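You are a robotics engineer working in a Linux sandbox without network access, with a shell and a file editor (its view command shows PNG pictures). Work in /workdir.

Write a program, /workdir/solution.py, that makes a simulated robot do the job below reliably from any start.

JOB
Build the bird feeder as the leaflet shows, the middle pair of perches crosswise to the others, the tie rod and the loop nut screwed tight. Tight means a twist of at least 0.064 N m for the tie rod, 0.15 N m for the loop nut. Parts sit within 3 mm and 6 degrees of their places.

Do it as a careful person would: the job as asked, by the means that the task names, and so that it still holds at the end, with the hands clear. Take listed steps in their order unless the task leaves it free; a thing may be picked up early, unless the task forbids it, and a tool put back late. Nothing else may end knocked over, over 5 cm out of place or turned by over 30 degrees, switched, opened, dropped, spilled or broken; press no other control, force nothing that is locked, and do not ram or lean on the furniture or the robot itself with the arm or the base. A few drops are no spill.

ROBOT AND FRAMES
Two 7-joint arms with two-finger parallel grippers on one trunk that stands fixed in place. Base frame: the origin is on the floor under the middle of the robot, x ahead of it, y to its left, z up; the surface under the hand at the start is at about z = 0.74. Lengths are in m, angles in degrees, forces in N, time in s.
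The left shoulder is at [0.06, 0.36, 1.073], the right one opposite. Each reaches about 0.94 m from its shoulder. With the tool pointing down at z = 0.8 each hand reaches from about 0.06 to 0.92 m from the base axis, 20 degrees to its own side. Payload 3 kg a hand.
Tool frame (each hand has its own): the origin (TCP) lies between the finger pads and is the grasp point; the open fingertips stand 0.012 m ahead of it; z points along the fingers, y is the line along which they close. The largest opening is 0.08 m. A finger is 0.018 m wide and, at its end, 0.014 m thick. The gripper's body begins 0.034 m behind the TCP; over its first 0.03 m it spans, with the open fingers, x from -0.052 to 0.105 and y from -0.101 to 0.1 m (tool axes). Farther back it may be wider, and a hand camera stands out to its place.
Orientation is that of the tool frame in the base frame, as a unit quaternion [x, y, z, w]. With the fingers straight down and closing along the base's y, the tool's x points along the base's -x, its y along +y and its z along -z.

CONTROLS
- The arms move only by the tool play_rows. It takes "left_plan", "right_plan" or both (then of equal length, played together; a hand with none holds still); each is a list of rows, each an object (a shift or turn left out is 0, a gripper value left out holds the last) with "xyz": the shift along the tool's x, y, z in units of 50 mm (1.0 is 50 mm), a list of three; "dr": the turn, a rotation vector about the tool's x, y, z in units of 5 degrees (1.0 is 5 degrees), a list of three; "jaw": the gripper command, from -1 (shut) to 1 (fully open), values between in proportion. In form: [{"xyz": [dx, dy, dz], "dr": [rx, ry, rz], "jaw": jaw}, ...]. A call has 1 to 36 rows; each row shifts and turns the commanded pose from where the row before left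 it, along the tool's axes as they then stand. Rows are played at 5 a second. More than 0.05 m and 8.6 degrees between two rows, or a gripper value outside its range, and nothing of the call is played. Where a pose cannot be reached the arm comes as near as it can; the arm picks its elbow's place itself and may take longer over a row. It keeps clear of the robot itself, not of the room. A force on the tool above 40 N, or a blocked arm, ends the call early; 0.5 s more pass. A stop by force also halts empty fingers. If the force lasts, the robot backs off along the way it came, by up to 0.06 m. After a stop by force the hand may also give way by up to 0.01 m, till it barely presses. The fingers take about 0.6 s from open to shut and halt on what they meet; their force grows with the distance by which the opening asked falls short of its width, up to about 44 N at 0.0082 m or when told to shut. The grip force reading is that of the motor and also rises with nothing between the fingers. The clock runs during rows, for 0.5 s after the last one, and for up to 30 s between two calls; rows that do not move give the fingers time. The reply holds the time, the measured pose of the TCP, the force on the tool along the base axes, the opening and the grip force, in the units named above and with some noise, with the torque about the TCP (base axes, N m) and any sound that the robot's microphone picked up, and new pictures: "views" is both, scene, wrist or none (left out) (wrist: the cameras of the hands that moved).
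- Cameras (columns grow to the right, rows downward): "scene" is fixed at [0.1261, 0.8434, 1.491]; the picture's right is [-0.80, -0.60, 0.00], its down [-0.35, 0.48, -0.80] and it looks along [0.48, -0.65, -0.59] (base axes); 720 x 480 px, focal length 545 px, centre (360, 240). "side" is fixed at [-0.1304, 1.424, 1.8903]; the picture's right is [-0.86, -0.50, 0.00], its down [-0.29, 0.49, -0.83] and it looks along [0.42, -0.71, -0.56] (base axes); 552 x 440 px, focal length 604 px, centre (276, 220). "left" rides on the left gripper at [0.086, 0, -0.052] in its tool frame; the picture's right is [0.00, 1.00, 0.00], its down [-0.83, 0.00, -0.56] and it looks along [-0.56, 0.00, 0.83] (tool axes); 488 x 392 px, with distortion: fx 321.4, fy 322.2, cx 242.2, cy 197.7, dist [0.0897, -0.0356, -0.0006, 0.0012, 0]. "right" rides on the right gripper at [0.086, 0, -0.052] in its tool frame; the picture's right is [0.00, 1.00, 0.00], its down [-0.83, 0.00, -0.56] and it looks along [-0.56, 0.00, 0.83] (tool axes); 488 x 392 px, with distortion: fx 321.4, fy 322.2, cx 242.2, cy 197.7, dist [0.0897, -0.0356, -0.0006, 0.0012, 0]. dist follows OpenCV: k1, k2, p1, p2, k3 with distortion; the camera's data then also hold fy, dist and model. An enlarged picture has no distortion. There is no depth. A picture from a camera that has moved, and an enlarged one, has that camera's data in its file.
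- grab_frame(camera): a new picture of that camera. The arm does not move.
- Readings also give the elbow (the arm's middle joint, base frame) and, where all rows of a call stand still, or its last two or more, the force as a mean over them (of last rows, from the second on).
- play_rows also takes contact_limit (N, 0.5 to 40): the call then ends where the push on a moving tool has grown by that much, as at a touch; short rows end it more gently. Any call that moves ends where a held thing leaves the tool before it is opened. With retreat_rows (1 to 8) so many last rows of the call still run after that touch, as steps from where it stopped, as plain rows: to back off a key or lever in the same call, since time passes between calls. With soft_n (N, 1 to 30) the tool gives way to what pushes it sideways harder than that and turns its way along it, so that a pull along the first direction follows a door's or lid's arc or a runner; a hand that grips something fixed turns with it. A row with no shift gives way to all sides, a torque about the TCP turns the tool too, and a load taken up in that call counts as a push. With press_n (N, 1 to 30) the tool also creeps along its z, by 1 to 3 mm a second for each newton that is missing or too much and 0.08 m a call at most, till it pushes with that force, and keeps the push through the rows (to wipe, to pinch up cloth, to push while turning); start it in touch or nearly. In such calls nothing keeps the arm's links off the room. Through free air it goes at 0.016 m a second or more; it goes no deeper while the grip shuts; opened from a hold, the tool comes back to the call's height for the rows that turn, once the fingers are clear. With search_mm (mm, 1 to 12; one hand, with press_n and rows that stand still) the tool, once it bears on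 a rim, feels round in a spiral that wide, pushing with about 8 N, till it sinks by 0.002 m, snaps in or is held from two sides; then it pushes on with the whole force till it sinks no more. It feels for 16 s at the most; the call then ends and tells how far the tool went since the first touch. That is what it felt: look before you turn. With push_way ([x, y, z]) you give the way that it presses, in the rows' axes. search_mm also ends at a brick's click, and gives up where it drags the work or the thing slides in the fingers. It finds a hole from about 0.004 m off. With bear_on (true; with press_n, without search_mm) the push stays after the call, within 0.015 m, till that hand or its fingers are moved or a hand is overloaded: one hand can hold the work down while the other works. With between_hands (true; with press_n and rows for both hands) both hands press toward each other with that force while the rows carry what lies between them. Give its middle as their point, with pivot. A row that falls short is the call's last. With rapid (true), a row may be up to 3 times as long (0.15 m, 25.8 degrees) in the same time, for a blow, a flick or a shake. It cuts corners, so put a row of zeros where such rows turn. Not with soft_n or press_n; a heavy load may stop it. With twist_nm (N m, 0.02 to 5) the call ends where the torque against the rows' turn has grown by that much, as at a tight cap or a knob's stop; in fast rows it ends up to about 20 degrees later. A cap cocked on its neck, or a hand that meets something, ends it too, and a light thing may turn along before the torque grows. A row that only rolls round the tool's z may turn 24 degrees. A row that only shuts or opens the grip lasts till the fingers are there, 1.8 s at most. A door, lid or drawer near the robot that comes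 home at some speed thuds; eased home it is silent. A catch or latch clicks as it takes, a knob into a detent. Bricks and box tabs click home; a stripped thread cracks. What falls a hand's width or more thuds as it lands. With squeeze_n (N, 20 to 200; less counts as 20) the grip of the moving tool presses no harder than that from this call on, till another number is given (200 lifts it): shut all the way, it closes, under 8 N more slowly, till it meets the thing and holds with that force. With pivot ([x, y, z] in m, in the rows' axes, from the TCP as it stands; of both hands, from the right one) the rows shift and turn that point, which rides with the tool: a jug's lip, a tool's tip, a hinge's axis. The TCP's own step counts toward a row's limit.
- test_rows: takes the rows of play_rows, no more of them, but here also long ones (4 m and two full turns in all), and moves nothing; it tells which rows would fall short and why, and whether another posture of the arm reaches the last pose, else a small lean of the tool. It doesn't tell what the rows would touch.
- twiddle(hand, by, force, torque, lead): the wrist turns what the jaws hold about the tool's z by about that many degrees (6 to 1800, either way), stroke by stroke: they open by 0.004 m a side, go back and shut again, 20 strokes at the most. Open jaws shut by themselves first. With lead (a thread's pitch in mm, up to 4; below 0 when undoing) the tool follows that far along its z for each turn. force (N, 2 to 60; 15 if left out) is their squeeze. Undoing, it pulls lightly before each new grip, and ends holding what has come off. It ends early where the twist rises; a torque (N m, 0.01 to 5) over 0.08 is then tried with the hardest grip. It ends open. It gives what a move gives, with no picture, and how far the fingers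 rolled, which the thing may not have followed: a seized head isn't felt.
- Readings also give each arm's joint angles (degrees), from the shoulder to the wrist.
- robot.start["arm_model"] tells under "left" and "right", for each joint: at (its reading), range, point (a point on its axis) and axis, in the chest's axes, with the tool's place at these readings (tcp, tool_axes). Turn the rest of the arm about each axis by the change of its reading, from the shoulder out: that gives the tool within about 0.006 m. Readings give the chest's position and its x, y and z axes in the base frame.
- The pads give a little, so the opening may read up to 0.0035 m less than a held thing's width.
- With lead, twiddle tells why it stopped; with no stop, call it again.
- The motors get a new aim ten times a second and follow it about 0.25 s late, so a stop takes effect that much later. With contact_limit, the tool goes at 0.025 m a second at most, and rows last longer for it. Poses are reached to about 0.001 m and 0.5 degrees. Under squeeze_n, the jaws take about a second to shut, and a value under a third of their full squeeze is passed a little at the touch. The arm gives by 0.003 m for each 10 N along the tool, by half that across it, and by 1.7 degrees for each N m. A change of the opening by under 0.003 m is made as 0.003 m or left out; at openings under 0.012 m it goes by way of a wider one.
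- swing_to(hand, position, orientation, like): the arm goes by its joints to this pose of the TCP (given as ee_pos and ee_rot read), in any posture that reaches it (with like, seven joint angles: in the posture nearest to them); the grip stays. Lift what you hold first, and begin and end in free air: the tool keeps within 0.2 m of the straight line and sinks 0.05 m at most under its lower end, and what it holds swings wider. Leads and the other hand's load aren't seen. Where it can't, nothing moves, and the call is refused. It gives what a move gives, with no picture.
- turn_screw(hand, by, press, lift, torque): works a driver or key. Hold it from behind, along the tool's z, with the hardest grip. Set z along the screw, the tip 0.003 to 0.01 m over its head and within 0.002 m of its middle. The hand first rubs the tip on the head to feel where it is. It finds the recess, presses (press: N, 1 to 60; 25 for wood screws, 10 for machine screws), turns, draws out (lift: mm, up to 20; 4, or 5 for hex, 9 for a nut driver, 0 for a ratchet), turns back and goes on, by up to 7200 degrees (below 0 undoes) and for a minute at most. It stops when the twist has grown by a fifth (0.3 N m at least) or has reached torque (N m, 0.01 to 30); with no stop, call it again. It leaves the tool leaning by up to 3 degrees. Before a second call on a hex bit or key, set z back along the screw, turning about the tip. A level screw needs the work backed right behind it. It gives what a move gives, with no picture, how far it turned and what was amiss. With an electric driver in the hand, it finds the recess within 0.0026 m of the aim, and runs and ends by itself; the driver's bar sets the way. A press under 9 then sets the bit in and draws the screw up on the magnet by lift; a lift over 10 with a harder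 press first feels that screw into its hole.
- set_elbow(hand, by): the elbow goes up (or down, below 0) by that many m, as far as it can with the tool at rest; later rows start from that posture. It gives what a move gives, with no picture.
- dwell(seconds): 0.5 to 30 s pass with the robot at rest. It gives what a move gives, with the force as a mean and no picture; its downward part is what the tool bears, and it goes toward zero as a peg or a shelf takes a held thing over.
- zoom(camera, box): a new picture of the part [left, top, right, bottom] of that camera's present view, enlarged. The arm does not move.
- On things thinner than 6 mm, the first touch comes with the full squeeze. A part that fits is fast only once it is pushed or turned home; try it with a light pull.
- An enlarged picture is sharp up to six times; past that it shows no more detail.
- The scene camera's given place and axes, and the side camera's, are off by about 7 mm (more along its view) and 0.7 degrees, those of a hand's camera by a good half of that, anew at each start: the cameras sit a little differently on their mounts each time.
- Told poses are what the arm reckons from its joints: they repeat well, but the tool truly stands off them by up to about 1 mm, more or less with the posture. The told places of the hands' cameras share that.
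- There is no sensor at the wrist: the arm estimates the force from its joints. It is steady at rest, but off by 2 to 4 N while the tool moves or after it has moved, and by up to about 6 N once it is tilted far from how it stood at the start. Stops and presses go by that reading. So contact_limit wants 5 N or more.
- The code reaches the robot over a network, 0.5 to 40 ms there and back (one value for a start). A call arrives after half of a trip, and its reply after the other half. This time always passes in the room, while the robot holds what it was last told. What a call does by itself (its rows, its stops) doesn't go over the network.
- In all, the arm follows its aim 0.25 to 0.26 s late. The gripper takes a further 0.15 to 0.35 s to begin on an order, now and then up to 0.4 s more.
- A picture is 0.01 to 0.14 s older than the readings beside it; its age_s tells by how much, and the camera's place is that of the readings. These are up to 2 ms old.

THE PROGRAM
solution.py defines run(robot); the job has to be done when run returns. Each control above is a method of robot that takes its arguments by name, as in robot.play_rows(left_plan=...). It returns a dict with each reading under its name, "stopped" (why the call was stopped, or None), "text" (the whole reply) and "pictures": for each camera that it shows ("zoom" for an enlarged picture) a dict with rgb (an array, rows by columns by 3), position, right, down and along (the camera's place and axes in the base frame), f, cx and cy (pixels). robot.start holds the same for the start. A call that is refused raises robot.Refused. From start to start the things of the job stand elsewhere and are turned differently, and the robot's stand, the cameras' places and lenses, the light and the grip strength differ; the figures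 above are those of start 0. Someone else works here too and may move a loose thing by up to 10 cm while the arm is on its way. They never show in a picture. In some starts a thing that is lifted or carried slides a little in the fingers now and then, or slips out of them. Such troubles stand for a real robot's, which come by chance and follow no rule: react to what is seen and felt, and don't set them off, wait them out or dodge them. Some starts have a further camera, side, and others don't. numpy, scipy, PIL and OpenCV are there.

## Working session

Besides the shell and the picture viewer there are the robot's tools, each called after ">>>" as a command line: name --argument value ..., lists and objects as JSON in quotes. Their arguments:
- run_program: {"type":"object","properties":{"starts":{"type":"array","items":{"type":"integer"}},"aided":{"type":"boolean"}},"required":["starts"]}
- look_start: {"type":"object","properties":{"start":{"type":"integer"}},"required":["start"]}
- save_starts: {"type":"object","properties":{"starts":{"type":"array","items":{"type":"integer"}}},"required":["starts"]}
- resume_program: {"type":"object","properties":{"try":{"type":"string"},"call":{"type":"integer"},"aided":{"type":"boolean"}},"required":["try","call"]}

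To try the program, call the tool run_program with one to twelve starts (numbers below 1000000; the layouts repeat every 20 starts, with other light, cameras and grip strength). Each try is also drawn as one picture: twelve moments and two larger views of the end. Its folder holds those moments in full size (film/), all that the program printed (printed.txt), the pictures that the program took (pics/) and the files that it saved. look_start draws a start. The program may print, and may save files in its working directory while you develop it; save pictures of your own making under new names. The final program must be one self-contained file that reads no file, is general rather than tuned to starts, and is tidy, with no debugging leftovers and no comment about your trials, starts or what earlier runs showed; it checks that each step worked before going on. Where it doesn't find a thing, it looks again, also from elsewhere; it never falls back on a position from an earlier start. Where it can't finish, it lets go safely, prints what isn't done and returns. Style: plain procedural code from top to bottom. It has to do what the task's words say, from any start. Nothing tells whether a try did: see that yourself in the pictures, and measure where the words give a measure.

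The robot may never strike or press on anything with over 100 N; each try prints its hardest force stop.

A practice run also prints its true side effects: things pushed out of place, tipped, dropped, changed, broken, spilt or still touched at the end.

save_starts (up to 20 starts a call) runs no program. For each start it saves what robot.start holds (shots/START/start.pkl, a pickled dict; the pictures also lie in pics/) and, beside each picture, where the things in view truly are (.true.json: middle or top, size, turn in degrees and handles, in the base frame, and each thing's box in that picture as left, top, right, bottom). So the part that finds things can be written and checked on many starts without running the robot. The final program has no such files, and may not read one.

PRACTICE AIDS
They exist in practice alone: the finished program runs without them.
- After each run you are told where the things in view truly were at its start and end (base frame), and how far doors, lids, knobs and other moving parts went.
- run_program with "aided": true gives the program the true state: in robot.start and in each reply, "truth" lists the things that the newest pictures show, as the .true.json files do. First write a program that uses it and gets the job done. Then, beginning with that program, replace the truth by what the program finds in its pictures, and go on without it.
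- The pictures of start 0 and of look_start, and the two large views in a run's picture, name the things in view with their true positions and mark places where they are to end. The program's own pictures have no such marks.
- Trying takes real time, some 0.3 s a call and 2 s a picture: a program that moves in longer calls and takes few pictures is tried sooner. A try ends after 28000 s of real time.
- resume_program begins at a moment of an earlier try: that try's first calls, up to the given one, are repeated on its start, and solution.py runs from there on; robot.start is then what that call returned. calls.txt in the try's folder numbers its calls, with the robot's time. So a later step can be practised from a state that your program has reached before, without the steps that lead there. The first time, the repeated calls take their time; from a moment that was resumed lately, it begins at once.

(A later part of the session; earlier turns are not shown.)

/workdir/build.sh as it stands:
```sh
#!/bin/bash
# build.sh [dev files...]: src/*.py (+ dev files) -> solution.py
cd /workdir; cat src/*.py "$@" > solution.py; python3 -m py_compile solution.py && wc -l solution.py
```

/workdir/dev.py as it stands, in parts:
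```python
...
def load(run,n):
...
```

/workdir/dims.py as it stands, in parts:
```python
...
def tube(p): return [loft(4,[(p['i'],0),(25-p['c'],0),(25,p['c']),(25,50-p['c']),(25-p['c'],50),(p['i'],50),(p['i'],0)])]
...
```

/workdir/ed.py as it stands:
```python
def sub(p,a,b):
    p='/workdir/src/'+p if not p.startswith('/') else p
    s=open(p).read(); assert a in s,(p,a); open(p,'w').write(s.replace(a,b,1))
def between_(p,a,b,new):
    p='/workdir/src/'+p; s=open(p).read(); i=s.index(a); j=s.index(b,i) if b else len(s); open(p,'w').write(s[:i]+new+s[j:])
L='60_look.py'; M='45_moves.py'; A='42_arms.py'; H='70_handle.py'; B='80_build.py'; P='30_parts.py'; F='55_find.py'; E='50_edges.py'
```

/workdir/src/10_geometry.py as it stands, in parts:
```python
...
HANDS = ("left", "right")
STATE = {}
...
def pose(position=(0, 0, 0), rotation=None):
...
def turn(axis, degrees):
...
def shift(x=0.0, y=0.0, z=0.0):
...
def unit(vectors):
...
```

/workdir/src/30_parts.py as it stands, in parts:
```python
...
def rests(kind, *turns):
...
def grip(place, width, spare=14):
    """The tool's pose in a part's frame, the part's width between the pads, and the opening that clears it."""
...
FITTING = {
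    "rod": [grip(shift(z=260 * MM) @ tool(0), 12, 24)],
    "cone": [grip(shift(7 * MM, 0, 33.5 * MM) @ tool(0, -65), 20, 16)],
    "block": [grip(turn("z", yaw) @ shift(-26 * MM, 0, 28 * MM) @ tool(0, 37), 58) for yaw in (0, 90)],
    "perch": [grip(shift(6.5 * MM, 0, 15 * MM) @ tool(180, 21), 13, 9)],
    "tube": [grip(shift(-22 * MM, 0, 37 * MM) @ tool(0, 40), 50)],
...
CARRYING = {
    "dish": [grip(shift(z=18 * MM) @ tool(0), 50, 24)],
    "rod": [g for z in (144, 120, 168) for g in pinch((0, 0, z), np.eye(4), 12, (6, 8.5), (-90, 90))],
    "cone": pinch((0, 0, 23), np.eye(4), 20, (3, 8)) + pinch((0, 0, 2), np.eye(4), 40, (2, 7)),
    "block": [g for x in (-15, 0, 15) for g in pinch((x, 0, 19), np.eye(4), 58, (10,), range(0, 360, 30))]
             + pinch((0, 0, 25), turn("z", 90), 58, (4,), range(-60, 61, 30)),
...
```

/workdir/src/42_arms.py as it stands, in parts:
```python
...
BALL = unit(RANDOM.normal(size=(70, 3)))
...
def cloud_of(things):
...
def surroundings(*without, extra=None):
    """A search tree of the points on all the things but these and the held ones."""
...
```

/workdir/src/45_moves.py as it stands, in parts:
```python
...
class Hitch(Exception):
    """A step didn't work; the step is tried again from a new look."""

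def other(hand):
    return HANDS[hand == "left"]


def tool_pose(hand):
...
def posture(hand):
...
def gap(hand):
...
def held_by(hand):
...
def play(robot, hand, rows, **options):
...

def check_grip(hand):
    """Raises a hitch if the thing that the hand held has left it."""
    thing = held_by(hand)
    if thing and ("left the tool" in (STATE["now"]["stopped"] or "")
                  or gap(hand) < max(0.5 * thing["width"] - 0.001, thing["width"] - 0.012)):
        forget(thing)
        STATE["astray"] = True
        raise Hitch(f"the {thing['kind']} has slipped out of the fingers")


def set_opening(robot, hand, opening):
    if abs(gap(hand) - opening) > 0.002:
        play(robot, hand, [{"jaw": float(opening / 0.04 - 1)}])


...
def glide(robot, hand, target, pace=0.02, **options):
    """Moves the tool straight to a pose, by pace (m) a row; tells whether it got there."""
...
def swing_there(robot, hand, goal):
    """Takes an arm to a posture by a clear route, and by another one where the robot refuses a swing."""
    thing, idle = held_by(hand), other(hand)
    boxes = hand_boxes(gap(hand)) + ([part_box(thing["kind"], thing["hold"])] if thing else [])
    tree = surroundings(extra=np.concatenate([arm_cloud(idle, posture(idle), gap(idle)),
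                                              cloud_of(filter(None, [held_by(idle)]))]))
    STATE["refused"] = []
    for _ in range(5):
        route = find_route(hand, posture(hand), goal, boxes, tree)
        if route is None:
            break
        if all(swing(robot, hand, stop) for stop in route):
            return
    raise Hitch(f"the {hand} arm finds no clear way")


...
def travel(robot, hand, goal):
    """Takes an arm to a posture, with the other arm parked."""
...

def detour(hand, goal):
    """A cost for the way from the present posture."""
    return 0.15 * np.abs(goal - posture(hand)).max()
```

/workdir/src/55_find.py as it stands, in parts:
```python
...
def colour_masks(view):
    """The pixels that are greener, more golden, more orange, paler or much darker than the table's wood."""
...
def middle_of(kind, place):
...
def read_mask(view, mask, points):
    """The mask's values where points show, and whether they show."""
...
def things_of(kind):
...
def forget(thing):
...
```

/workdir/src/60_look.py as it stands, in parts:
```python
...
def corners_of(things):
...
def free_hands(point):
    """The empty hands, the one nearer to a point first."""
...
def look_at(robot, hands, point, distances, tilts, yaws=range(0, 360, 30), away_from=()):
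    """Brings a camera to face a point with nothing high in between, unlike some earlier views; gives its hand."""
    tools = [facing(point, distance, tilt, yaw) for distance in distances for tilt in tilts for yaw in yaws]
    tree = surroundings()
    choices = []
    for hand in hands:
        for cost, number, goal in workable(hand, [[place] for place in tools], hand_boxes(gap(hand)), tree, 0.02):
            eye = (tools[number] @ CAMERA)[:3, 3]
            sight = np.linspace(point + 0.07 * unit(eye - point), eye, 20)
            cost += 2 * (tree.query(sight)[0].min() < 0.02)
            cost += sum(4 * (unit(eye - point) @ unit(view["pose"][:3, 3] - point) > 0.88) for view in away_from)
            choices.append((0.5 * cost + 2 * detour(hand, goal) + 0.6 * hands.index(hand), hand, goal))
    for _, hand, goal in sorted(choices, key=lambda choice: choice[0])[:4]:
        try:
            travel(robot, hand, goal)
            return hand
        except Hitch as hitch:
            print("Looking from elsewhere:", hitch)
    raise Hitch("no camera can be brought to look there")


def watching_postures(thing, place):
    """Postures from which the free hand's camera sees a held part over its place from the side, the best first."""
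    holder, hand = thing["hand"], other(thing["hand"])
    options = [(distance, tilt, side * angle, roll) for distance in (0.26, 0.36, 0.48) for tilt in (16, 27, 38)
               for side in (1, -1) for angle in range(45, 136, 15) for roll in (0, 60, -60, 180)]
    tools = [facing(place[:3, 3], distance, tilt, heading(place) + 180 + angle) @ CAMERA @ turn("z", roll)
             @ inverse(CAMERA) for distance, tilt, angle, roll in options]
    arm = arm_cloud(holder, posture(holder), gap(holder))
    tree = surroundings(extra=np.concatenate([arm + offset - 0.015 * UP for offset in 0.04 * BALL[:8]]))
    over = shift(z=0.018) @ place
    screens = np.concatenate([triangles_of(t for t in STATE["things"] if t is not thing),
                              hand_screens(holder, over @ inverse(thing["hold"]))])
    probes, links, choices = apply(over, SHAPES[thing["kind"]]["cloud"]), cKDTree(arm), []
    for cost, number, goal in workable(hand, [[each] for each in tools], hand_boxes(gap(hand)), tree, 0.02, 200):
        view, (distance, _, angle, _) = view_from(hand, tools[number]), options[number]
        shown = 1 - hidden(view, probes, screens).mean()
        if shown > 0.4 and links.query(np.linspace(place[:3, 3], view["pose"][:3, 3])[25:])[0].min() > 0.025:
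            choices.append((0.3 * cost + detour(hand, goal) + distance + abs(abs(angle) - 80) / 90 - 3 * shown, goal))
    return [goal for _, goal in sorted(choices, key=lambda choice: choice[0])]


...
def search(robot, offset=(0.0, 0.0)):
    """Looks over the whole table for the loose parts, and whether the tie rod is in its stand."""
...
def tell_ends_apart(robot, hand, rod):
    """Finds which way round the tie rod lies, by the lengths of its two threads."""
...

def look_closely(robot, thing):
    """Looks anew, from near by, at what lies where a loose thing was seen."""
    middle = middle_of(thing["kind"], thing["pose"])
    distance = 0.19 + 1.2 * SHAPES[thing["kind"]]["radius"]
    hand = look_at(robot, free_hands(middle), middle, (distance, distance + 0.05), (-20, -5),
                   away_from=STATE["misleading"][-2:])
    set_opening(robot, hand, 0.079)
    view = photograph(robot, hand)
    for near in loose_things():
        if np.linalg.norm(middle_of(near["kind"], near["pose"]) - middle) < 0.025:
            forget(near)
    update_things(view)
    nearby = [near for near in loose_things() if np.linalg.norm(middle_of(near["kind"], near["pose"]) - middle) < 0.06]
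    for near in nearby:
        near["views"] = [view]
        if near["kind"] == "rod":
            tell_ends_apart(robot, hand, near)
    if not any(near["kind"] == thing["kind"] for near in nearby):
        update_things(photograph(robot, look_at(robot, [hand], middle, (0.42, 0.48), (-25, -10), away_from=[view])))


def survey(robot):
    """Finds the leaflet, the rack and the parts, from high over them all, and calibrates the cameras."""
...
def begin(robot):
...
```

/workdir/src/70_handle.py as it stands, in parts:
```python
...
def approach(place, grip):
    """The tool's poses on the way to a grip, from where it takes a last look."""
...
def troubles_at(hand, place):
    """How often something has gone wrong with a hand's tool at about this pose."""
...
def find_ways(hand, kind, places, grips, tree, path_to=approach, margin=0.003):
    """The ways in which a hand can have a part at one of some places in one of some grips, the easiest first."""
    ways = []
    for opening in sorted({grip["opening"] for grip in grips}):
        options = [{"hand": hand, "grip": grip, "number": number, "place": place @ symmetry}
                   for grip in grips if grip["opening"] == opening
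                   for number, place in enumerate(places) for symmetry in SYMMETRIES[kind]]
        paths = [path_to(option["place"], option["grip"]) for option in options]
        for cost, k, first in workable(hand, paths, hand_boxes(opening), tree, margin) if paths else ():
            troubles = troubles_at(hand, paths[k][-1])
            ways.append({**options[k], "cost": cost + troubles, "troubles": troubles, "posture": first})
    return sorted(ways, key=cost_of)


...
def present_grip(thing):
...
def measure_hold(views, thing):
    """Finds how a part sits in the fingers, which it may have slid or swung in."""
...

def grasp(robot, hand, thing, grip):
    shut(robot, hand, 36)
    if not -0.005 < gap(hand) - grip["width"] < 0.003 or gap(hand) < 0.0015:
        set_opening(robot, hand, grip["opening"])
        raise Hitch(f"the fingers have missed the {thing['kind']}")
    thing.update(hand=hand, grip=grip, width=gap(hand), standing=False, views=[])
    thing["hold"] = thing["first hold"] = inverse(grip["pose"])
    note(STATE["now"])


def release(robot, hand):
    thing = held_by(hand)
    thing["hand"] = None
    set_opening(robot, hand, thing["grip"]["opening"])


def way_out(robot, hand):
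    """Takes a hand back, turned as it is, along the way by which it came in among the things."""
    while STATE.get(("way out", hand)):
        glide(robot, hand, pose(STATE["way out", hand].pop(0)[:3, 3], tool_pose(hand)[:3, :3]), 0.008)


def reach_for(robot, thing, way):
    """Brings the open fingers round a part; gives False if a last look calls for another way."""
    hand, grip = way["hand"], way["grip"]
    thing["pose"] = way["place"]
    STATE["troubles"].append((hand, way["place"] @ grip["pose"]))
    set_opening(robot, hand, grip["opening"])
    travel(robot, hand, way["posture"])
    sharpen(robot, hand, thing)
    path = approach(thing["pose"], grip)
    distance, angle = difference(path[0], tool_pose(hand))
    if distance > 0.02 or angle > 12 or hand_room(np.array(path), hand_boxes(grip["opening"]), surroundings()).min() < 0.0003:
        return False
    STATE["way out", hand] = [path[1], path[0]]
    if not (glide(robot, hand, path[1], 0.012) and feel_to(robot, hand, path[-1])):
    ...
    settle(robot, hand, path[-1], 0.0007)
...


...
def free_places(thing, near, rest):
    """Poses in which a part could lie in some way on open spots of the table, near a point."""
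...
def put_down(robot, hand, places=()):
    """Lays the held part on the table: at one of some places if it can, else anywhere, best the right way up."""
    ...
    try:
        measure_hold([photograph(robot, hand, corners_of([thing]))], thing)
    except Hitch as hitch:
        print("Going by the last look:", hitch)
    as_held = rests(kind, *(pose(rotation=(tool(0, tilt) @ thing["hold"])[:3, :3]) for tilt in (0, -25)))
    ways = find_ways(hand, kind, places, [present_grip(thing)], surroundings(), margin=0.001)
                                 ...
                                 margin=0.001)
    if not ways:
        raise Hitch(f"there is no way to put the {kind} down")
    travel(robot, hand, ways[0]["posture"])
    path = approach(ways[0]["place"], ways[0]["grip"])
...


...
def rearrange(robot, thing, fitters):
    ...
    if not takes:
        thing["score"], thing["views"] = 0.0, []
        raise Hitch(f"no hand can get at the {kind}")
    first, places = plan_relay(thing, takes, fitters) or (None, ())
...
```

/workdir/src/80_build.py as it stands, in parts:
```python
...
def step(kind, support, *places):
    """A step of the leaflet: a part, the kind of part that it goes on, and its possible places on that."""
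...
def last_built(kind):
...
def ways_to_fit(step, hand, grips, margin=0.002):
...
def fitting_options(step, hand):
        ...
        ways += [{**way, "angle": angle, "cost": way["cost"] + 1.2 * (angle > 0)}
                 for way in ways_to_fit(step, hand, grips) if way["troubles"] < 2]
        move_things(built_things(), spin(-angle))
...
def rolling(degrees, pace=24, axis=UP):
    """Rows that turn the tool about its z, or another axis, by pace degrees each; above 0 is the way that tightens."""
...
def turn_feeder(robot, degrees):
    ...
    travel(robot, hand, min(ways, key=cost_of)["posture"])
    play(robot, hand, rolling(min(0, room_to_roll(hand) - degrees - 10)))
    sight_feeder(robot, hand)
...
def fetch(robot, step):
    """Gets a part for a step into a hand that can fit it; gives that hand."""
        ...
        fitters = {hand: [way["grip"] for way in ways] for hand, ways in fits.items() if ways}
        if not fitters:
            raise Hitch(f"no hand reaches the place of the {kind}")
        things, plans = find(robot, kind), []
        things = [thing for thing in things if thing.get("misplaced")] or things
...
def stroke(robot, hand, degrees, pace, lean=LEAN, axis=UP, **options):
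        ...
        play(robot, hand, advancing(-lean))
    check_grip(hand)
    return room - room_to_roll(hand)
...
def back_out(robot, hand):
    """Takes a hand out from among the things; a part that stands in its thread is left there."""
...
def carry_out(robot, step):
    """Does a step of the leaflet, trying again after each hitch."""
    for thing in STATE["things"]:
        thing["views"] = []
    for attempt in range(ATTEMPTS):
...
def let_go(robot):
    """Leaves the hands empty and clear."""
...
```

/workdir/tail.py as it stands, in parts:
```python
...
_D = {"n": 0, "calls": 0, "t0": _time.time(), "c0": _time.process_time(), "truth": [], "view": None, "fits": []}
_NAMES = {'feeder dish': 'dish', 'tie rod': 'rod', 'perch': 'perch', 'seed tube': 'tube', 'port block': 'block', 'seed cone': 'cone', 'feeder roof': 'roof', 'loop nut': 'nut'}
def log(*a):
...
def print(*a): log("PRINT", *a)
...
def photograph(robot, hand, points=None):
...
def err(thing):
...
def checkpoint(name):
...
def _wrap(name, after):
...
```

```bash
cd /workdir && cat > e40.py <<'E'
from ed import *
between_(M,'def check_grip(hand):','def set_opening','''def check_grip(robot, hand):
    """Raises a hitch if a held part has slid or slipped out; near the tie rod the fingers may have shut on that."""
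    thing, tip = held_by(hand), tool_pose(hand)[:3, 3]
    gone = "left the tool" in (STATE["now"]["stopped"] or "") or gap(hand) < 0.002
    if not thing or not gone and gap(hand) > thing["width"] - 0.004:
        return
    thing["width"] = gap(hand)
    if not gone and np.linalg.norm(cloud_of(part for part in things_of("rod") if part.get("built")) - tip, axis=1).min() > 0.025:
        raise Hitch(f"the {thing['kind']} has slid in the fingers")
    release(robot, hand)
    forget(thing)
    STATE["astray"] = True
    raise Hitch(f"the {thing['kind']} has slipped out of the fingers")


def release(robot, hand):
    thing = held_by(hand)
    thing["hand"] = None
    set_opening(robot, hand, thing["grip"]["opening"])


''')
between_(H,'def release(robot, hand):','def way_out','')
sub(M,'        check_grip(hand)','        check_grip(robot, hand)')
sub(M,'    check_grip(hand)','    check_grip(robot, hand)')
sub(B,'    check_grip(hand)','    check_grip(robot, hand)')
sub(M,'''def detour(hand, goal):''','''def travel_to_first(robot, ways):
    """Takes an arm to the posture of the first of a few ways that it can get to; gives that way."""
    for way in ways[:4]:
        try:
            travel(robot, way["hand"], way["posture"])
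            return way
        except NoRoute as hitch:
            print("Trying another posture:", hitch)
    raise Hitch("no arm can be brought there")


def detour(hand, goal):''')
sub(M,'''def other(hand):''','''class NoRoute(Hitch):
    """An arm can't be swung to a posture."""


def other(hand):''')
sub(M,'raise Hitch(f"the {hand} arm finds no clear way")','raise NoRoute(f"the {hand} arm finds no clear way")')
between_(L,'''            choices.append((0.5 * cost + 2 * detour''','def watching_postures','''            choices.append({"hand": hand, "posture": goal,
                            "cost": 0.5 * cost + 2 * detour(hand, goal) + 0.6 * hands.index(hand)})
    return travel_to_first(robot, sorted(choices, key=cost_of))["hand"]


''')
sub(L,'''        except Hitch as hitch:
            print("Watching from elsewhere:", hitch)''','''        except NoRoute as hitch:
            print("Watching from elsewhere:", hitch)''')
between_(H,'''    travel(robot, hand, ways[0]["posture"])''','''    STATE["way out", hand] = [path[1], path[0]]''','''    way = travel_to_first(robot, ways)
    path = approach(way["place"], way["grip"])
''')
sub(H,'''            troubles = troubles_at(hand, paths[k][-1])
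            ways.append({**options[k], "cost": cost + troubles, "troubles": troubles, "posture": first})''','''            troubles = troubles_at(hand, paths[k][-1])
            if troubles < 2:
                ways.append({**options[k], "cost": cost + troubles, "posture": first})''')
sub(H,'''the easiest first."""
    ways = []''','''the easiest first.

    Ways that have gone wrong twice are left out.
    """
    ways = []''')
sub(B,'''                 for way in ways_to_fit(step, hand, grips) if way["troubles"] < 2]''','''                 for way in ways_to_fit(step, hand, grips)]''')
sub(B,'''    measure_hold([photograph(robot, hand, corners_of([thing]))], thing)
    ways = [way for way in ways_to_fit(step, hand, [present_grip(thing)], 0.0005) if way["troubles"] < 2]
    if not ways:''','''    ways = ways_to_fit(step, hand, [present_grip(thing)], 0.0005) if look_at_hold(robot, thing) else []
    if not ways:''')
between_(H,'''    try:
        measure_hold([photograph(robot, hand, corners_of([thing]))], thing)''','''    as_held =''','''    look_at_hold(robot, thing)
''')
sub(H,'''def grasp(robot, hand, thing, grip):''','''def look_at_hold(robot, thing):
    """Measures how a part sits in the fingers; tells whether the hand's camera could make that out."""
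    try:
        measure_hold([photograph(robot, thing["hand"], corners_of([thing]))], thing)
    except Hitch as hitch:
        print("Going by the last look:", hitch)
        return False
    return True


def grasp(robot, hand, thing, grip):''')
between_(B,'''    if not ways:
        raise Hitch("no hand reaches the tie rod's top")''','''    play(robot, hand, rolling(min(0''','''    hand = travel_to_first(robot, sorted(ways, key=cost_of))["hand"]
    set_opening(robot, hand, grip["opening"])
''')
sub(L,'''def look_closely(robot, thing):''','''def find_bore(robot, tube):
    """Finds which way a lying tube runs: its outline is a cube's, but it is clear only along its bore."""
    middle, bore = middle_of("tube", tube["pose"]), tube["pose"][:3, 2]
    yaws = np.degrees(np.arctan2(bore[1], bore[0])) + np.arange(0, 360, 90)
    view = photograph(robot, look_at(robot, free_hands(middle), middle, (0.22, 0.3), (26, 32), yaws))
    clouded = read_mask(view, colour_masks(view)["pale"], middle + 0.002 * BALL)[0].mean() > 0.5
    if clouded == (abs(unit(middle - view["pose"][:3, 3]) @ bore) > 0.5):
        tube["pose"] = shift(*middle) @ turn("z", 90) @ shift(*-middle) @ tube["pose"]
    tube["rivals"] = []


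def look_closely(robot, thing):''')
sub(L,'''            tell_ends_apart(robot, hand, near)
''','''            tell_ends_apart(robot, hand, near)
        if near["kind"] == "tube" and abs(near["pose"][2, 2]) < 0.5:
            find_bore(robot, near)
''')
sub(B,'''        except Hitch as hitch:
            print(f"Fitting the {step['kind']}: {hitch}.")''','''        except (Hitch, robot.Refused) as hitch:
            print(f"Fitting the {step['kind']}: {hitch}.")''')
E
python3 e40.py && ./build.sh tail.py && cat d_drop.py && cat t32.py
```

```text
2463 solution.py

def _run(robot):
    begin(robot); survey(robot); checkpoint("s0")
    hand = fetch(robot, LEAFLET[0])
    a, b = tool_pose(hand), last_built("dish")["pose"]
    share = (0.25, 0.55, 0.85)[int(abs(b[0, 3]) * 1e4) % 3]
    if b[0, 3] > 0.615: glide(robot, hand, shift(z=-0.05) @ a, 0.008)
    else: glide(robot, hand, shift(*(share * (b[:2, 3] - a[:2, 3])), 0.01) @ a)
    log("drop at", share, tool_pose(hand)[:3, 3])
    thing = held_by(hand); forget(thing); play(robot, hand, [{"jaw": 0.0}, {"xyz": [0, 0.3, -0.6]}, {"xyz": [0, 0.3, -0.6]}] + [{}] * 10)
    STATE["way out", hand] = []; STATE["astray"] = True
    steps(robot, 0, 1, hitch=True)
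    let_go(robot)
_wrap("tell_ends_apart", lambda r, robot, h, rod: log("  ends", rod["pose"][:3, 2], err(rod)))
# can every dropped state be brought to a fitting grip?
exec(open('dev.py').read())
run,name=sys.argv[1:3]; rng=np.random.default_rng(1)
for kind in sys.argv[3:]:
    print(kind,'righting grips',end=' ')
    cp(run,name); print(len(righting_grips(kind)))
    for r,rest in enumerate(RESTS[kind]):
        out=[]
        for k in range(6):
            cp(run,name); STATE['troubles']=[]
            thing={'kind':kind,'pose':rest,'score':.6}
            pl=free_places(thing,np.array([rng.uniform(.3,.7),rng.uniform(-.4,.4),0]),rest); p=pl[rng.integers(8)]
            thing['pose']=p@np.eye(4); m=middle_of(kind,p); thing['pose']=shift(*m)@turn('z',rng.uniform(0,45))@shift(*-m)@p; STATE['things'].append(thing)
            fitters={HANDS[k%2]:FITTING[kind]}; t=time.time()
            if any(ways_to_take(thing,h,g) for h,g in fitters.items()): out.append('direct'); continue
            ways=[way for hand in HANDS for way in ways_to_take(thing, hand, FITTING[kind] + CARRYING[kind], 0.0005)]
            takes = sorted(best_of_each_grip(sorted(ways, key=cost_of)), key=cost_of)
            res='NOTAKE' if not takes else 'relay' if plan_relay(thing,takes,fitters) else 'hand' if plan_handover(thing,takes,fitters) else 'right' if plan_handover(thing,takes,dict.fromkeys(HANDS,righting_grips(kind))) else 'NONE'
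            out.append(f'{res}({len(takes)},{m[0]:.2f},{m[1]:.2f},{time.time()-t:.0f}s)')
        print('  rest',r,*out,flush=True)
```

```bash
cd /workdir && cat > e41.py <<'E'
from ed import *
sub(B,'''        if not fitters:
''','''        if not fitters:
            STATE["troubles"] = []
''')
sub(H,'''        thing["score"], thing["views"] = 0.0, []
''','''        thing["score"], thing["views"], STATE["troubles"] = 0.0, [], []
''')
sub(B,'''    """Does a step of the leaflet, trying again after each hitch."""
''','''    """Does a step of the leaflet, trying again after each hitch."""
    STATE["troubles"] = []
''')
E
python3 e41.py; cat > d_scatter.py <<'E'

def _get(robot, kind, things=None):
    for attempt in range(6):
        try:
            if attempt:
                for hand in HANDS: back_out(robot, hand)
                for t in STATE["things"]: t["views"] = []
                for hand in filter(held_by, HANDS): put_down(robot, hand)
                if STATE["astray"]: search(robot); STATE["astray"] = False
            return fetch(robot, {"kind": kind})
        except Hitch as h: print("get", kind, h)
    return None
def _truth(kind): return [(np.round(t["centre"], 3).tolist(), t["tilt"], t["yaw"]) for t in _D["truth"] if _NAMES.get(t["name"]) == kind]
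def _run(robot):
    global fitting_options, find
    begin(robot); survey(robot); checkpoint("s0")
    rng = np.random.default_rng(int(abs(last_built("dish")["pose"][0, 3]) * 1e6)); _find = find
    for kind in ("tube", "block", "cone", "perch", "roof", "nut"):
        log("SCATTER", kind); find = _find; STATE["troubles"] = []
        fitting_options = lambda step, hand: [{"grip": g, "cost": 0, "angle": 0} for g in FITTING[kind] + CARRYING[kind][::2]]
        hand = _get(robot, kind)
        if not hand: continue
        thing = held_by(hand); ways = []
        for _ in range(25):
            R = pose(rotation=Rotation.random(random_state=rng).as_matrix())
            if R[2, 2] < 0.2: ways = ways or find_ways(hand, kind, free_places(thing, tool_pose(hand)[:3, 3], shift(z=0.05) @ rests(kind, R)[0])[:24], [present_grip(thing)], surroundings())
        if ways:
            try: way = travel_to_first(robot, ways); glide(robot, hand, way["place"] @ way["grip"]["pose"], 0.012)
            except Hitch as h: print("scatter", h)
        spot = thing["pose"][:3, 3]; release(robot, hand); play(robot, hand, [{"jaw": 1.0}] + [{}] * 5); forget(thing); STATE["way out", hand] = [shift(z=0.08) @ tool_pose(hand)]; way_out(robot, hand)
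        known = [middle_of(kind, t["pose"]) for t in things_of(kind)]
        search(robot); checkpoint("d" + kind); log("  dropped", kind, spot, [t for t in _truth(kind) if all(np.linalg.norm(k - t[0]) > 0.02 for k in known)])
        def find(robot, kind):
            for offset in ((-0.08, 0.1), None):
                new = [t for t in things_of(kind) if all(np.linalg.norm(k - middle_of(kind, t["pose"])) > 0.02 for k in known)]
                if new: return new
                if offset: search(robot, offset)
            raise Hitch("not found")
        fitting_options = lambda step, hand: [{"grip": g, "cost": 0, "angle": 0} for g in FITTING[kind]]
        hand = _get(robot, kind)
        if hand:
            look_at_hold(robot, held_by(hand))
            try: put_down(robot, hand)
            except Hitch as h: print("put", h)
            photograph(robot, hand); log("RESULT", kind, "got", _truth(kind))
        else: log("RESULT", kind, "FAILED", _truth(kind))
    let_go(robot)
_wrap("find_bore", lambda r, robot, t: log("  bore", round(np.degrees(np.arctan2(t["pose"][1, 2], t["pose"][0, 2]))), err(t)))
E
./build.sh tail.py d_scatter.py
```

```text
2513 solution.py
```

>>> run_program --starts '[41,43,45,48]' --aided true

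```text
start 41: the program ran to its end; ended at 823 s after 455 calls; force stops 0; side effects: none; picture: runs/029_start41/film.png
truly, at the start (base frame, m): feeder dish middle [0.61, -0.051, 0.75], turned 107.0 degrees; seed cone middle [0.396, 0.004, 0.754], turned -119.0 degrees; port block middle [0.381, 0.228, 0.759], turned 92.0 degrees; perch middle [0.376, -0.163, 0.746], turned -142.0 degrees; perch middle [0.571, -0.306, 0.761], turned -156.0 degrees; seed tube middle [0.472, 0.264, 0.765], turned 103.0 degrees; port block middle [0.526, 0.134, 0.759], turned -81.0 degrees; perch middle [0.586, -0.339, 0.761], turned -156.0 degrees; perch middle [0.601, -0.372, 0.761], turned -156.0 degrees; seed tube middle [0.514, 0.436, 0.765], turned -81.0 degrees; port block middle [0.651, 0.151, 0.759], turned 10.0 degrees; perch middle [0.615, -0.405, 0.761], turned -156.0 degrees; perch middle [0.63, -0.438, 0.761], turned -156.0 degrees; seed tube middle [0.65, 0.263, 0.765], turned 163.0 degrees; feeder roof middle [0.428, -0.299, 0.76], turned 85.0 degrees; tie rod middle [0.67, -0.471, 0.888], turned -66.0 degrees
truly, at the end (base frame, m): feeder dish middle [0.61, -0.051, 0.75], turned 107.0 degrees; seed cone middle [0.439, -0.18, 0.754], turned 106.0 degrees; port block middle [0.381, 0.228, 0.759], turned 92.0 degrees; perch middle [0.642, -0.2, 0.746], turned -45.0 degrees; perch middle [0.571, -0.306, 0.761], turned -156.0 degrees; seed tube middle [0.472, 0.264, 0.765], turned 103.0 degrees; port block middle [0.526, 0.134, 0.759], turned -81.0 degrees; perch middle [0.586, -0.339, 0.761], turned -156.0 degrees; perch middle [0.601, -0.372, 0.761], turned -156.0 degrees; seed tube middle [0.514, 0.436, 0.765], turned -81.0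 degrees; port block middle [0.46, -0.079, 0.759], turned 46.0 degrees; perch middle [0.615, -0.405, 0.761], turned -156.0 degrees; perch middle [0.63, -0.438, 0.761], turned -156.0 degrees; seed tube middle [0.601, 0.279, 0.765], turned -89.0 degrees; feeder roof middle [0.308, 0.554, 0.76], turned -90.0 degrees; tie rod middle [0.67, -0.471, 0.888], turned -66.0 degrees

start 43: the program ran to its end; ended at 755 s after 405 calls; force stops 0; side effects: bf roof is still touched; picture: runs/029_start43/film.png
truly, at the start (base frame, m): feeder dish middle [0.466, -0.001, 0.75], turned 169.0 degrees; seed cone middle [0.374, 0.168, 0.754], turned -45.0 degrees; port block middle [0.484, 0.239, 0.759], turned 27.0 degrees; perch middle [0.586, 0.11, 0.746], turned 87.0 degrees; perch middle [0.656, -0.13, 0.761], turned -162.0 degrees; seed tube middle [0.589, 0.207, 0.765], turned -101.0 degrees; port block middle [0.642, -0.014, 0.759], turned -178.0 degrees; perch middle [0.667, -0.164, 0.761], turned -162.0 degrees; perch middle [0.678, -0.198, 0.761], turned -162.0 degrees; seed tube middle [0.43, 0.353, 0.765], turned 59.0 degrees; port block middle [0.677, 0.18, 0.759], turned -84.0 degrees; perch middle [0.69, -0.232, 0.761], turned -162.0 degrees; perch middle [0.652, -0.294, 0.746], turned -156.0 degrees; seed tube middle [0.713, 0.295, 0.765], turned -68.0 degrees; feeder roof middle [0.503, -0.244, 0.76], turned -160.0 degrees; tie rod middle [0.737, -0.304, 0.888], turned -72.0 degrees
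truly, at the end (base frame, m): feeder dish middle [0.466, -0.001, 0.75], turned 169.0 degrees; seed cone middle [0.608, -0.222, 0.754], turned -158.0 degrees; port block middle [0.475, 0.235, 0.759], turned 31.0 degrees; perch middle [0.4, 0.14, 0.746], turned 0.0 degrees; perch middle [0.656, -0.13, 0.761], turned -162.0 degrees; seed tube middle [0.589, 0.207, 0.765], turned -101.0 degrees; port block middle [0.642, -0.014, 0.759], turned -178.0 degrees; perch middle [0.667, -0.164, 0.761], turned -162.0 degrees; perch middle [0.678, -0.198, 0.761], turned -162.0 degrees; seed tube middle [0.601, 0.299, 0.765], turned 90.0 degrees; port block middle [0.7, 0.12, 0.759], turned 180.0 degrees; perch middle [0.69, -0.232, 0.761], turned -162.0 degrees; perch middle [0.652, -0.294, 0.746], turned -156.0 degrees; seed tube middle [0.713, 0.295, 0.765], turned -68.0 degrees; feeder roof middle [0.33, 0.58, 1.15], turned 0.0 degrees; tie rod middle [0.737, -0.304, 0.888], turned -72.0 degrees

start 45: the program ran to its end; ended at 957 s after 486 calls; force stops 0; side effects: none; picture: runs/029_start45/film.png
truly, at the start (base frame, m): feeder dish middle [0.519, 0.077, 0.75], turned -178.0 degrees; seed cone middle [0.623, 0.417, 0.754], turned 133.0 degrees; port block middle [0.338, 0.087, 0.759], turned -133.0 degrees; perch middle [0.699, 0.1, 0.746], turned 84.0 degrees; perch middle [0.693, -0.045, 0.761], turned 167.0 degrees; seed tube middle [0.463, 0.384, 0.765], turned -1.0 degrees; port block middle [0.35, 0.215, 0.759], turned -41.0 degrees; perch middle [0.685, -0.08, 0.761], turned 167.0 degrees; perch middle [0.676, -0.115, 0.761], turned 167.0 degrees; seed tube middle [0.74, 0.223, 0.765], turned -32.0 degrees; port block middle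 [0.553, 0.247, 0.759], turned -47.0 degrees; perch middle [0.668, -0.15, 0.761], turned 167.0 degrees; perch middle [0.536, -0.34, 0.746], turned -128.0 degrees; seed tube middle [0.54, 0.377, 0.765], turned 13.0 degrees; feeder roof middle [0.529, -0.112, 0.76], turned 3.0 degrees; tie rod middle [0.671, -0.236, 0.888], turned -103.0 degrees
truly, at the end (base frame, m): feeder dish middle [0.519, 0.077, 0.75], turned -178.0 degrees; seed cone middle [0.665, -0.136, 0.754], turned -5.0 degrees; port block middle [0.662, -0.02, 0.759], turned 0.0 degrees; perch middle [0.66, 0.16, 0.746], turned 0.0 degrees; perch middle [0.625, -0.277, 0.761], turned 161.0 degrees; seed tube middle [0.463, 0.384, 0.765], turned 0.0 degrees; port block middle [0.35, 0.215, 0.759], turned -41.0 degrees; perch middle [0.611, -0.31, 0.761], turned 160.0 degrees; perch middle [0.598, -0.343, 0.761], turned 161.0 degrees; seed tube middle [0.74, 0.223, 0.765], turned -32.0 degrees; port block middle [0.553, 0.247, 0.759], turned -47.0 degrees; perch middle [0.584, -0.377, 0.761], turned 163.0 degrees; perch middle [0.536, -0.34, 0.746], turned -128.0 degrees; seed tube middle [0.661, 0.3, 0.765], turned 0.0 degrees; feeder roof middle [0.78, -0.18, 0.76], turned -135.0 degrees; tie rod middle [0.575, -0.463, 0.888], turned -121.0 degrees

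start 48: the program ran to its end; ended at 842 s after 497 calls; force stops 0; side effects: none; picture: runs/029_start48/film.png
truly, at the start (base frame, m): feeder dish middle [0.536, 0.006, 0.75], turned -94.0 degrees; seed cone middle [0.392, 0.416, 0.754], turned -45.0 degrees; port block middle [0.355, 0.032, 0.759], turned 100.0 degrees; perch middle [0.373, -0.103, 0.746], turned 63.0 degrees; perch middle [0.663, -0.112, 0.761], turned -180.0 degrees; seed tube middle [0.445, 0.25, 0.765], turned -152.0 degrees; port block middle [0.328, 0.157, 0.759], turned -11.0 degrees; perch middle [0.663, -0.148, 0.761], turned -180.0 degrees; perch middle [0.663, -0.184, 0.761], turned -180.0 degrees; seed tube middle [0.478, 0.409, 0.765], turned -172.0 degrees; port block middle [0.638, 0.233, 0.759], turned -68.0 degrees; perch middle [0.592, -0.227, 0.75], turned -177.0 degrees; perch middle [0.521, -0.448, 0.746], turned 5.0 degrees; seed tube middle [0.587, 0.336, 0.765], turned -14.0 degrees; feeder roof middle [0.498, -0.177, 0.76], turned 84.0 degrees; tie rod middle [0.685, -0.303, 0.888], turned -90.0 degrees
truly, at the end (base frame, m): feeder dish middle [0.536, 0.006, 0.75], turned -94.0 degrees; seed cone middle [0.52, -0.34, 0.754], turned -164.0 degrees; port block middle [0.355, 0.032, 0.759], turned 100.0 degrees; perch middle [0.373, -0.103, 0.746], turned 63.0 degrees; perch middle [0.663, -0.112, 0.761], turned -180.0 degrees; seed tube middle [0.445, 0.25, 0.765], turned -152.0 degrees; port block middle [0.328, 0.157, 0.759], turned -11.0 degrees; perch middle [0.663, -0.148, 0.761], turned -180.0 degrees; perch middle [0.663, -0.184, 0.761], turned -180.0 degrees; seed tube middle [0.478, 0.409, 0.765], turned -172.0 degrees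; port block middle [0.54, 0.16, 0.759], turned -136.0 degrees; perch middle [0.592, -0.227, 0.75], turned -177.0 degrees; perch middle [0.42, -0.313, 0.746], turned 116.0 degrees; seed tube middle [0.483, 0.306, 0.765], turned 4.0 degrees; feeder roof middle [0.44, -0.22, 0.76], turned 135.0 degrees; tie rod middle [0.685, -0.303, 0.888], turned -90.0 degrees
```

```bash
cd /workdir
for s in 41 43 45 48; do echo == $s; grep -E "PRINT|SCATTER|dropped|RESULT|bore|handed|  put down|!" runs/029_start$s/log.txt | sed -E 's/RESULT (\w+) (\w+) .*/RESULT \1 \2/; s/dropped (\w+) \[[^]]*\]/dropped \1/' | cut -c1-150 | uniq -f3 | head -60; done
```

```text
== 41
[74s c39 v18] SCATTER tube
[139s c71 v28]   dropped tube [([0.601, 0.249, 0.765], 0, -134.0)]
[173s c90 v32]   put down left
[173s c91 v33] RESULT tube got
[173s c91 v33] SCATTER block
[232s c124 v43]   dropped block [([0.492, -0.081, 0.759], 180, 111.0)]
[284s c152 v48]   handed over from left
[299s c162 v50]   put down right
[299s c163 v51] RESULT block got
[299s c163 v51] SCATTER cone
[360s c197 v61]   dropped cone [([0.387, 0.003, 0.754], 0, -119.0)]
[400s c217 v65]   put down right
[400s c218 v66] RESULT cone got
[400s c218 v66] SCATTER perch
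[474s c253 v76]   dropped perch [([0.454, -0.007, 0.746], 90, 145.0)]
[522s c278 v81]   handed over from right
[534s c285 v82]   put down left
[572s c308 v86]   put down right
[572s c309 v87] RESULT perch got
[572s c309 v87] SCATTER roof
[626s c343 v97]   dropped roof [([0.427, -0.299, 0.76], 0, 85.0)]
[655s c359 v101] PRINT put there is no way to put the roof down
[655s c360 v102] RESULT roof got
[655s c360 v102] SCATTER nut
[697s c385 v108]   dropped nut []
[719s c398 v111]   ! play_rows  heard: thud
[728s c402 v113] PRINT get nut the left hand doesn't see the nut that it is to take
[728s c403 v114] PRINT Going by the last look: the roof doesn't sit in the fingers as it should
[746s c409 v114]   put down left
[762s c418 v115]   put down right
[807s c445 v120]   handed over from right
[820s c453 v122]   put down left
[820s c454 v123] RESULT nut got
== 43
[74s c39 v18] SCATTER tube
[138s c70 v28]   dropped tube [([0.536, 0.274, 0.771], 90, 35.0)]
[170s c81 v32]   bore -48 err [ 4.4  1.6 -5.5] lean 90.2/90 yaw 42.1/35.0
[174s c84 v33] PRINT get tube the tube isn't where it was seen
[189s c93 v37]   bore -50 err [-3.5 -4.7 -5.2] lean 89.9/90 yaw 40.0/35.0
[197s c98 v38]   ! play_rows stopped in row 10 (left hand): the force on the tool changed by as much as was asked; the  
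[221s c109 v39]   put down left
[247s c129 v44] RESULT tube got
[247s c129 v44] SCATTER block
[296s c159 v54]   dropped block [([0.677, 0.181, 0.759], 0, -84.0)]
[342s c180 v58]   put down right
[342s c181 v59] RESULT block got
[342s c181 v59] SCATTER cone
[413s c219 v69]   dropped cone [([0.385, 0.052, 0.754], 111, 81.0)]
[469s c246 v74]   handed over from left
[483s c255 v76]   put down right
[483s c256 v77] RESULT cone got
[483s c256 v77] SCATTER perch
[552s c289 v87]   dropped perch [([0.564, 0.136, 0.75], 180, 55.0)]
[601s c315 v92]   handed over from left
[616s c323 v94]   put down right
[616s c324 v95] RESULT perch got
[616s c324 v95] SCATTER roof
[667s c356 v105]   dropped roof [([0.502, -0.244, 0.76], 0, -160.0)]
[696s c370 v109] PRINT put there is no way to put the roof down
[696s c371 v110] RESULT roof got
[696s c371 v110] SCATTER nut
[741s c396 v116]   dropped nut []
[750s c398 v117] PRINT get nut no hand can get at the nut
[750s c399 v118] PRINT get nut there is no way to put the roof down
[750s c403 v122] RESULT nut FAILED
[750s c404 v123] PRINT The left hand stays where it is: there is no way to put the roof down.
== 45
[74s c42 v18] SCATTER tube
[139s c75 v28]   dropped tube [([0.538, 0.345, 0.765], 90, -5.0)]
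[166s c80 v30]   bore 85 err [-0.6 -1.   1. ] lean 89.9/90 yaw 175.4/-5.0
[199s c100 v34]   ! play_rows stopped in row 4 (right hand): the force on the tool changed by as much as was asked; the  
[201s c101 v34]   ! play_rows stopped in row 2 (right hand): the force on the tool changed by as much as was asked; the  
[206s c104 v34]   put down right
[240s c124 v38]   put down left
[240s c125 v39] RESULT tube got
[240s c125 v39] SCATTER block
[306s c164 v49]   dropped block [([0.756, -0.147, 0.759], 180, -130.0)]
[360s c186 v54]   handed over from right
[375s c194 v56]   put down left
[375s c195 v57] RESULT block got
[375s c195 v57] SCATTER cone
[429s c228 v67]   dropped cone [([0.505, 0.497, 0.754], 111, -6.0)]
[495s c255 v72]   handed over from left
[502s c260 v74]   ! play_rows stopped in row 4 (right hand): the force on the tool changed by as much as was asked; the  
[504s c261 v74]   ! play_rows stopped in row 3 (right hand): the force on the tool changed by as much as was asked; the  
[509s c264 v74]   put down right
[509s c265 v75] RESULT cone got
[509s c265 v75] SCATTER perch
[591s c301 v85]   dropped perch [([0.792, -0.066, 0.75], 180, 175.0), ([0.632, -0.29, 0.761], 2, 155.0), ([0.599, -0.356, 0.761], 2, 158.0)]
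[669s c333 v92]   handed over from right
[685s c341 v94]   put down left
[685s c342 v95] RESULT perch got
[685s c342 v95] SCATTER roof
[744s c377 v105]   dropped roof [([0.527, -0.114, 0.763], 149, 162.0)]
[808s c406 v110]   handed over from left
[822s c415 v112]   put down right
[822s c416 v113] RESULT roof got
[822s c416 v113] SCATTER nut
[882s c451 v123]   dropped nut []
[942s c476 v128]   handed over from right
[954s c484 v130]   put down left
[954s c485 v131] RESULT nut got
== 48
[67s c39 v18] SCATTER tube
[135s c71 v28]   dropped tube [([0.551, 0.309, 0.765], 90, 138.0)]
[147s c76 v30]   bore -142 err [-0.2 -1.   1. ] lean 89.8/90 yaw -51.7/138.0
[152s c79 v31] PRINT get tube the tube isn't where it was seen
[165s c88 v35]   bore 130 err [ 0.5 -0.4  0.1] lean 90.0/90 yaw -140.1/4.0
[165s c88 v35] PRINT get tube no hand can get at the tube
[169s c92 v37]   bore -50 err [ 0.5 -0.4  0.1] lean 90.0/90 yaw 40.2/4.0
[169s c92 v37] PRINT get tube no hand can get at the tube
[172s c96 v39]   bore -50 err [ 0.3 -0.4  0. ] lean 90.0/90 yaw 40.1/4.0
[172s c96 v39] PRINT get tube no hand can get at the tube
[176s c100 v41]   bore 130 err [ 0.7 -0.3  0.2] lean 90.0/90 yaw -139.9/4.0
[176s c100 v41] PRINT get tube no hand can get at the tube
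[180s c104 v43]   bore -50 err [ 0.4 -0.2  0.1] lean 90.0/90 yaw 40.2/4.0
[180s c104 v43] PRINT get tube no hand can get at the tube
[180s c104 v43] RESULT tube FAILED
[180s c104 v43] SCATTER block
[231s c136 v53]   dropped block [([0.639, 0.232, 0.759], 0, -68.0)]
[266s c154 v57]   put down left
[266s c155 v58] RESULT block got
[266s c155 v58] SCATTER cone
[318s c188 v68]   dropped cone [([0.637, 0.416, 0.754], 111, 179.0)]
[374s c214 v73]   handed over from left
[385s c223 v75]   put down right
[385s c224 v76] RESULT cone got
[385s c224 v76] SCATTER perch
[460s c260 v86]   dropped perch [([0.453, -0.397, 0.768], 74, 132.0)]
[485s c278 v94] PRINT get perch not found
[610s c368 v134] RESULT perch FAILED
[610s c368 v134] SCATTER roof
[667s c402 v144]   dropped roof [([0.415, -0.216, 0.76], 0, 121.0)]
[705s c421 v148]   put down left
[705s c422 v149] RESULT roof got
[705s c422 v149] SCATTER nut
[780s c462 v161]   dropped nut []
[828s c487 v166]   handed over from right
[839s c495 v168]   put down left
[839s c496 v169] RESULT nut got
```

```bash
cd /workdir && cat > t45.py <<'E'
exec(open('dev.py').read())
last=None
for n in range(18,90):
    d=pickle.load(open(f'runs/029_start45/v{n:03d}.pkl','rb'))
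    rod=[t['centre'] for t in d['truth'] if t['name']=='tie rod']; pr=[t['centre'][:2] for t in d['truth'] if t['name']=='perch' and t['centre'][2]>.758]
    th=[(t['kind'],t['pose'][:2,3].round(3).tolist()) for t in d['state']['things'] if t['kind'] in('rod','rack')]
    row=(rod,pr[:1],th)
    if (rod or pr) and row!=last: print(n,round(d['state']['now']['time_s']),row)
    last=row
E
python3 t45.py | cut -c1-170 | head -40; python3 vw.py 029_start48:81 029_start48:83 029_start48:84 029_start43:117
```

```text
18 74 ([[0.671, -0.236, 0.888]], [[0.693, -0.045]], [('rack', [1.057, -0.368]), ('rod', [1.057, -0.368])])
19 92 ([[0.671, -0.236, 0.888]], [[0.693, -0.045]], [('rack', [1.06, -0.368]), ('rod', [1.06, -0.368])])
29 163 ([[0.671, -0.236, 0.888]], [[0.693, -0.045]], [('rack', [1.06, -0.368])])
35 209 ([[0.582, -0.409, 0.888]], [[0.664, -0.232]], [('rack', [1.06, -0.368])])
36 220 ([[0.584, -0.41, 0.888]], [[0.663, -0.234]], [('rack', [1.06, -0.368])])
50 326 ([[0.584, -0.41, 0.888]], [[0.663, -0.234]], [('rack', [1.06, -0.368]), ('rod', [1.039, -0.677]), ('rod', [1.009, -0.428])])
68 452 ([[0.584, -0.41, 0.888]], [[0.663, -0.234]], [('rack', [1.06, -0.368]), ('rod', [1.039, -0.689]), ('rod', [1.01, -0.42])])
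76 531 ([[0.584, -0.441, 0.888]], [[0.647, -0.258]], [('rack', [1.06, -0.368]), ('rod', [1.039, -0.689]), ('rod', [1.01, -0.42])])
87 620 ([[0.575, -0.463, 0.888]], [[0.625, -0.277]], [('rack', [1.06, -0.368]), ('rod', [1.039, -0.689]), ('rod', [1.01, -0.42])])
```

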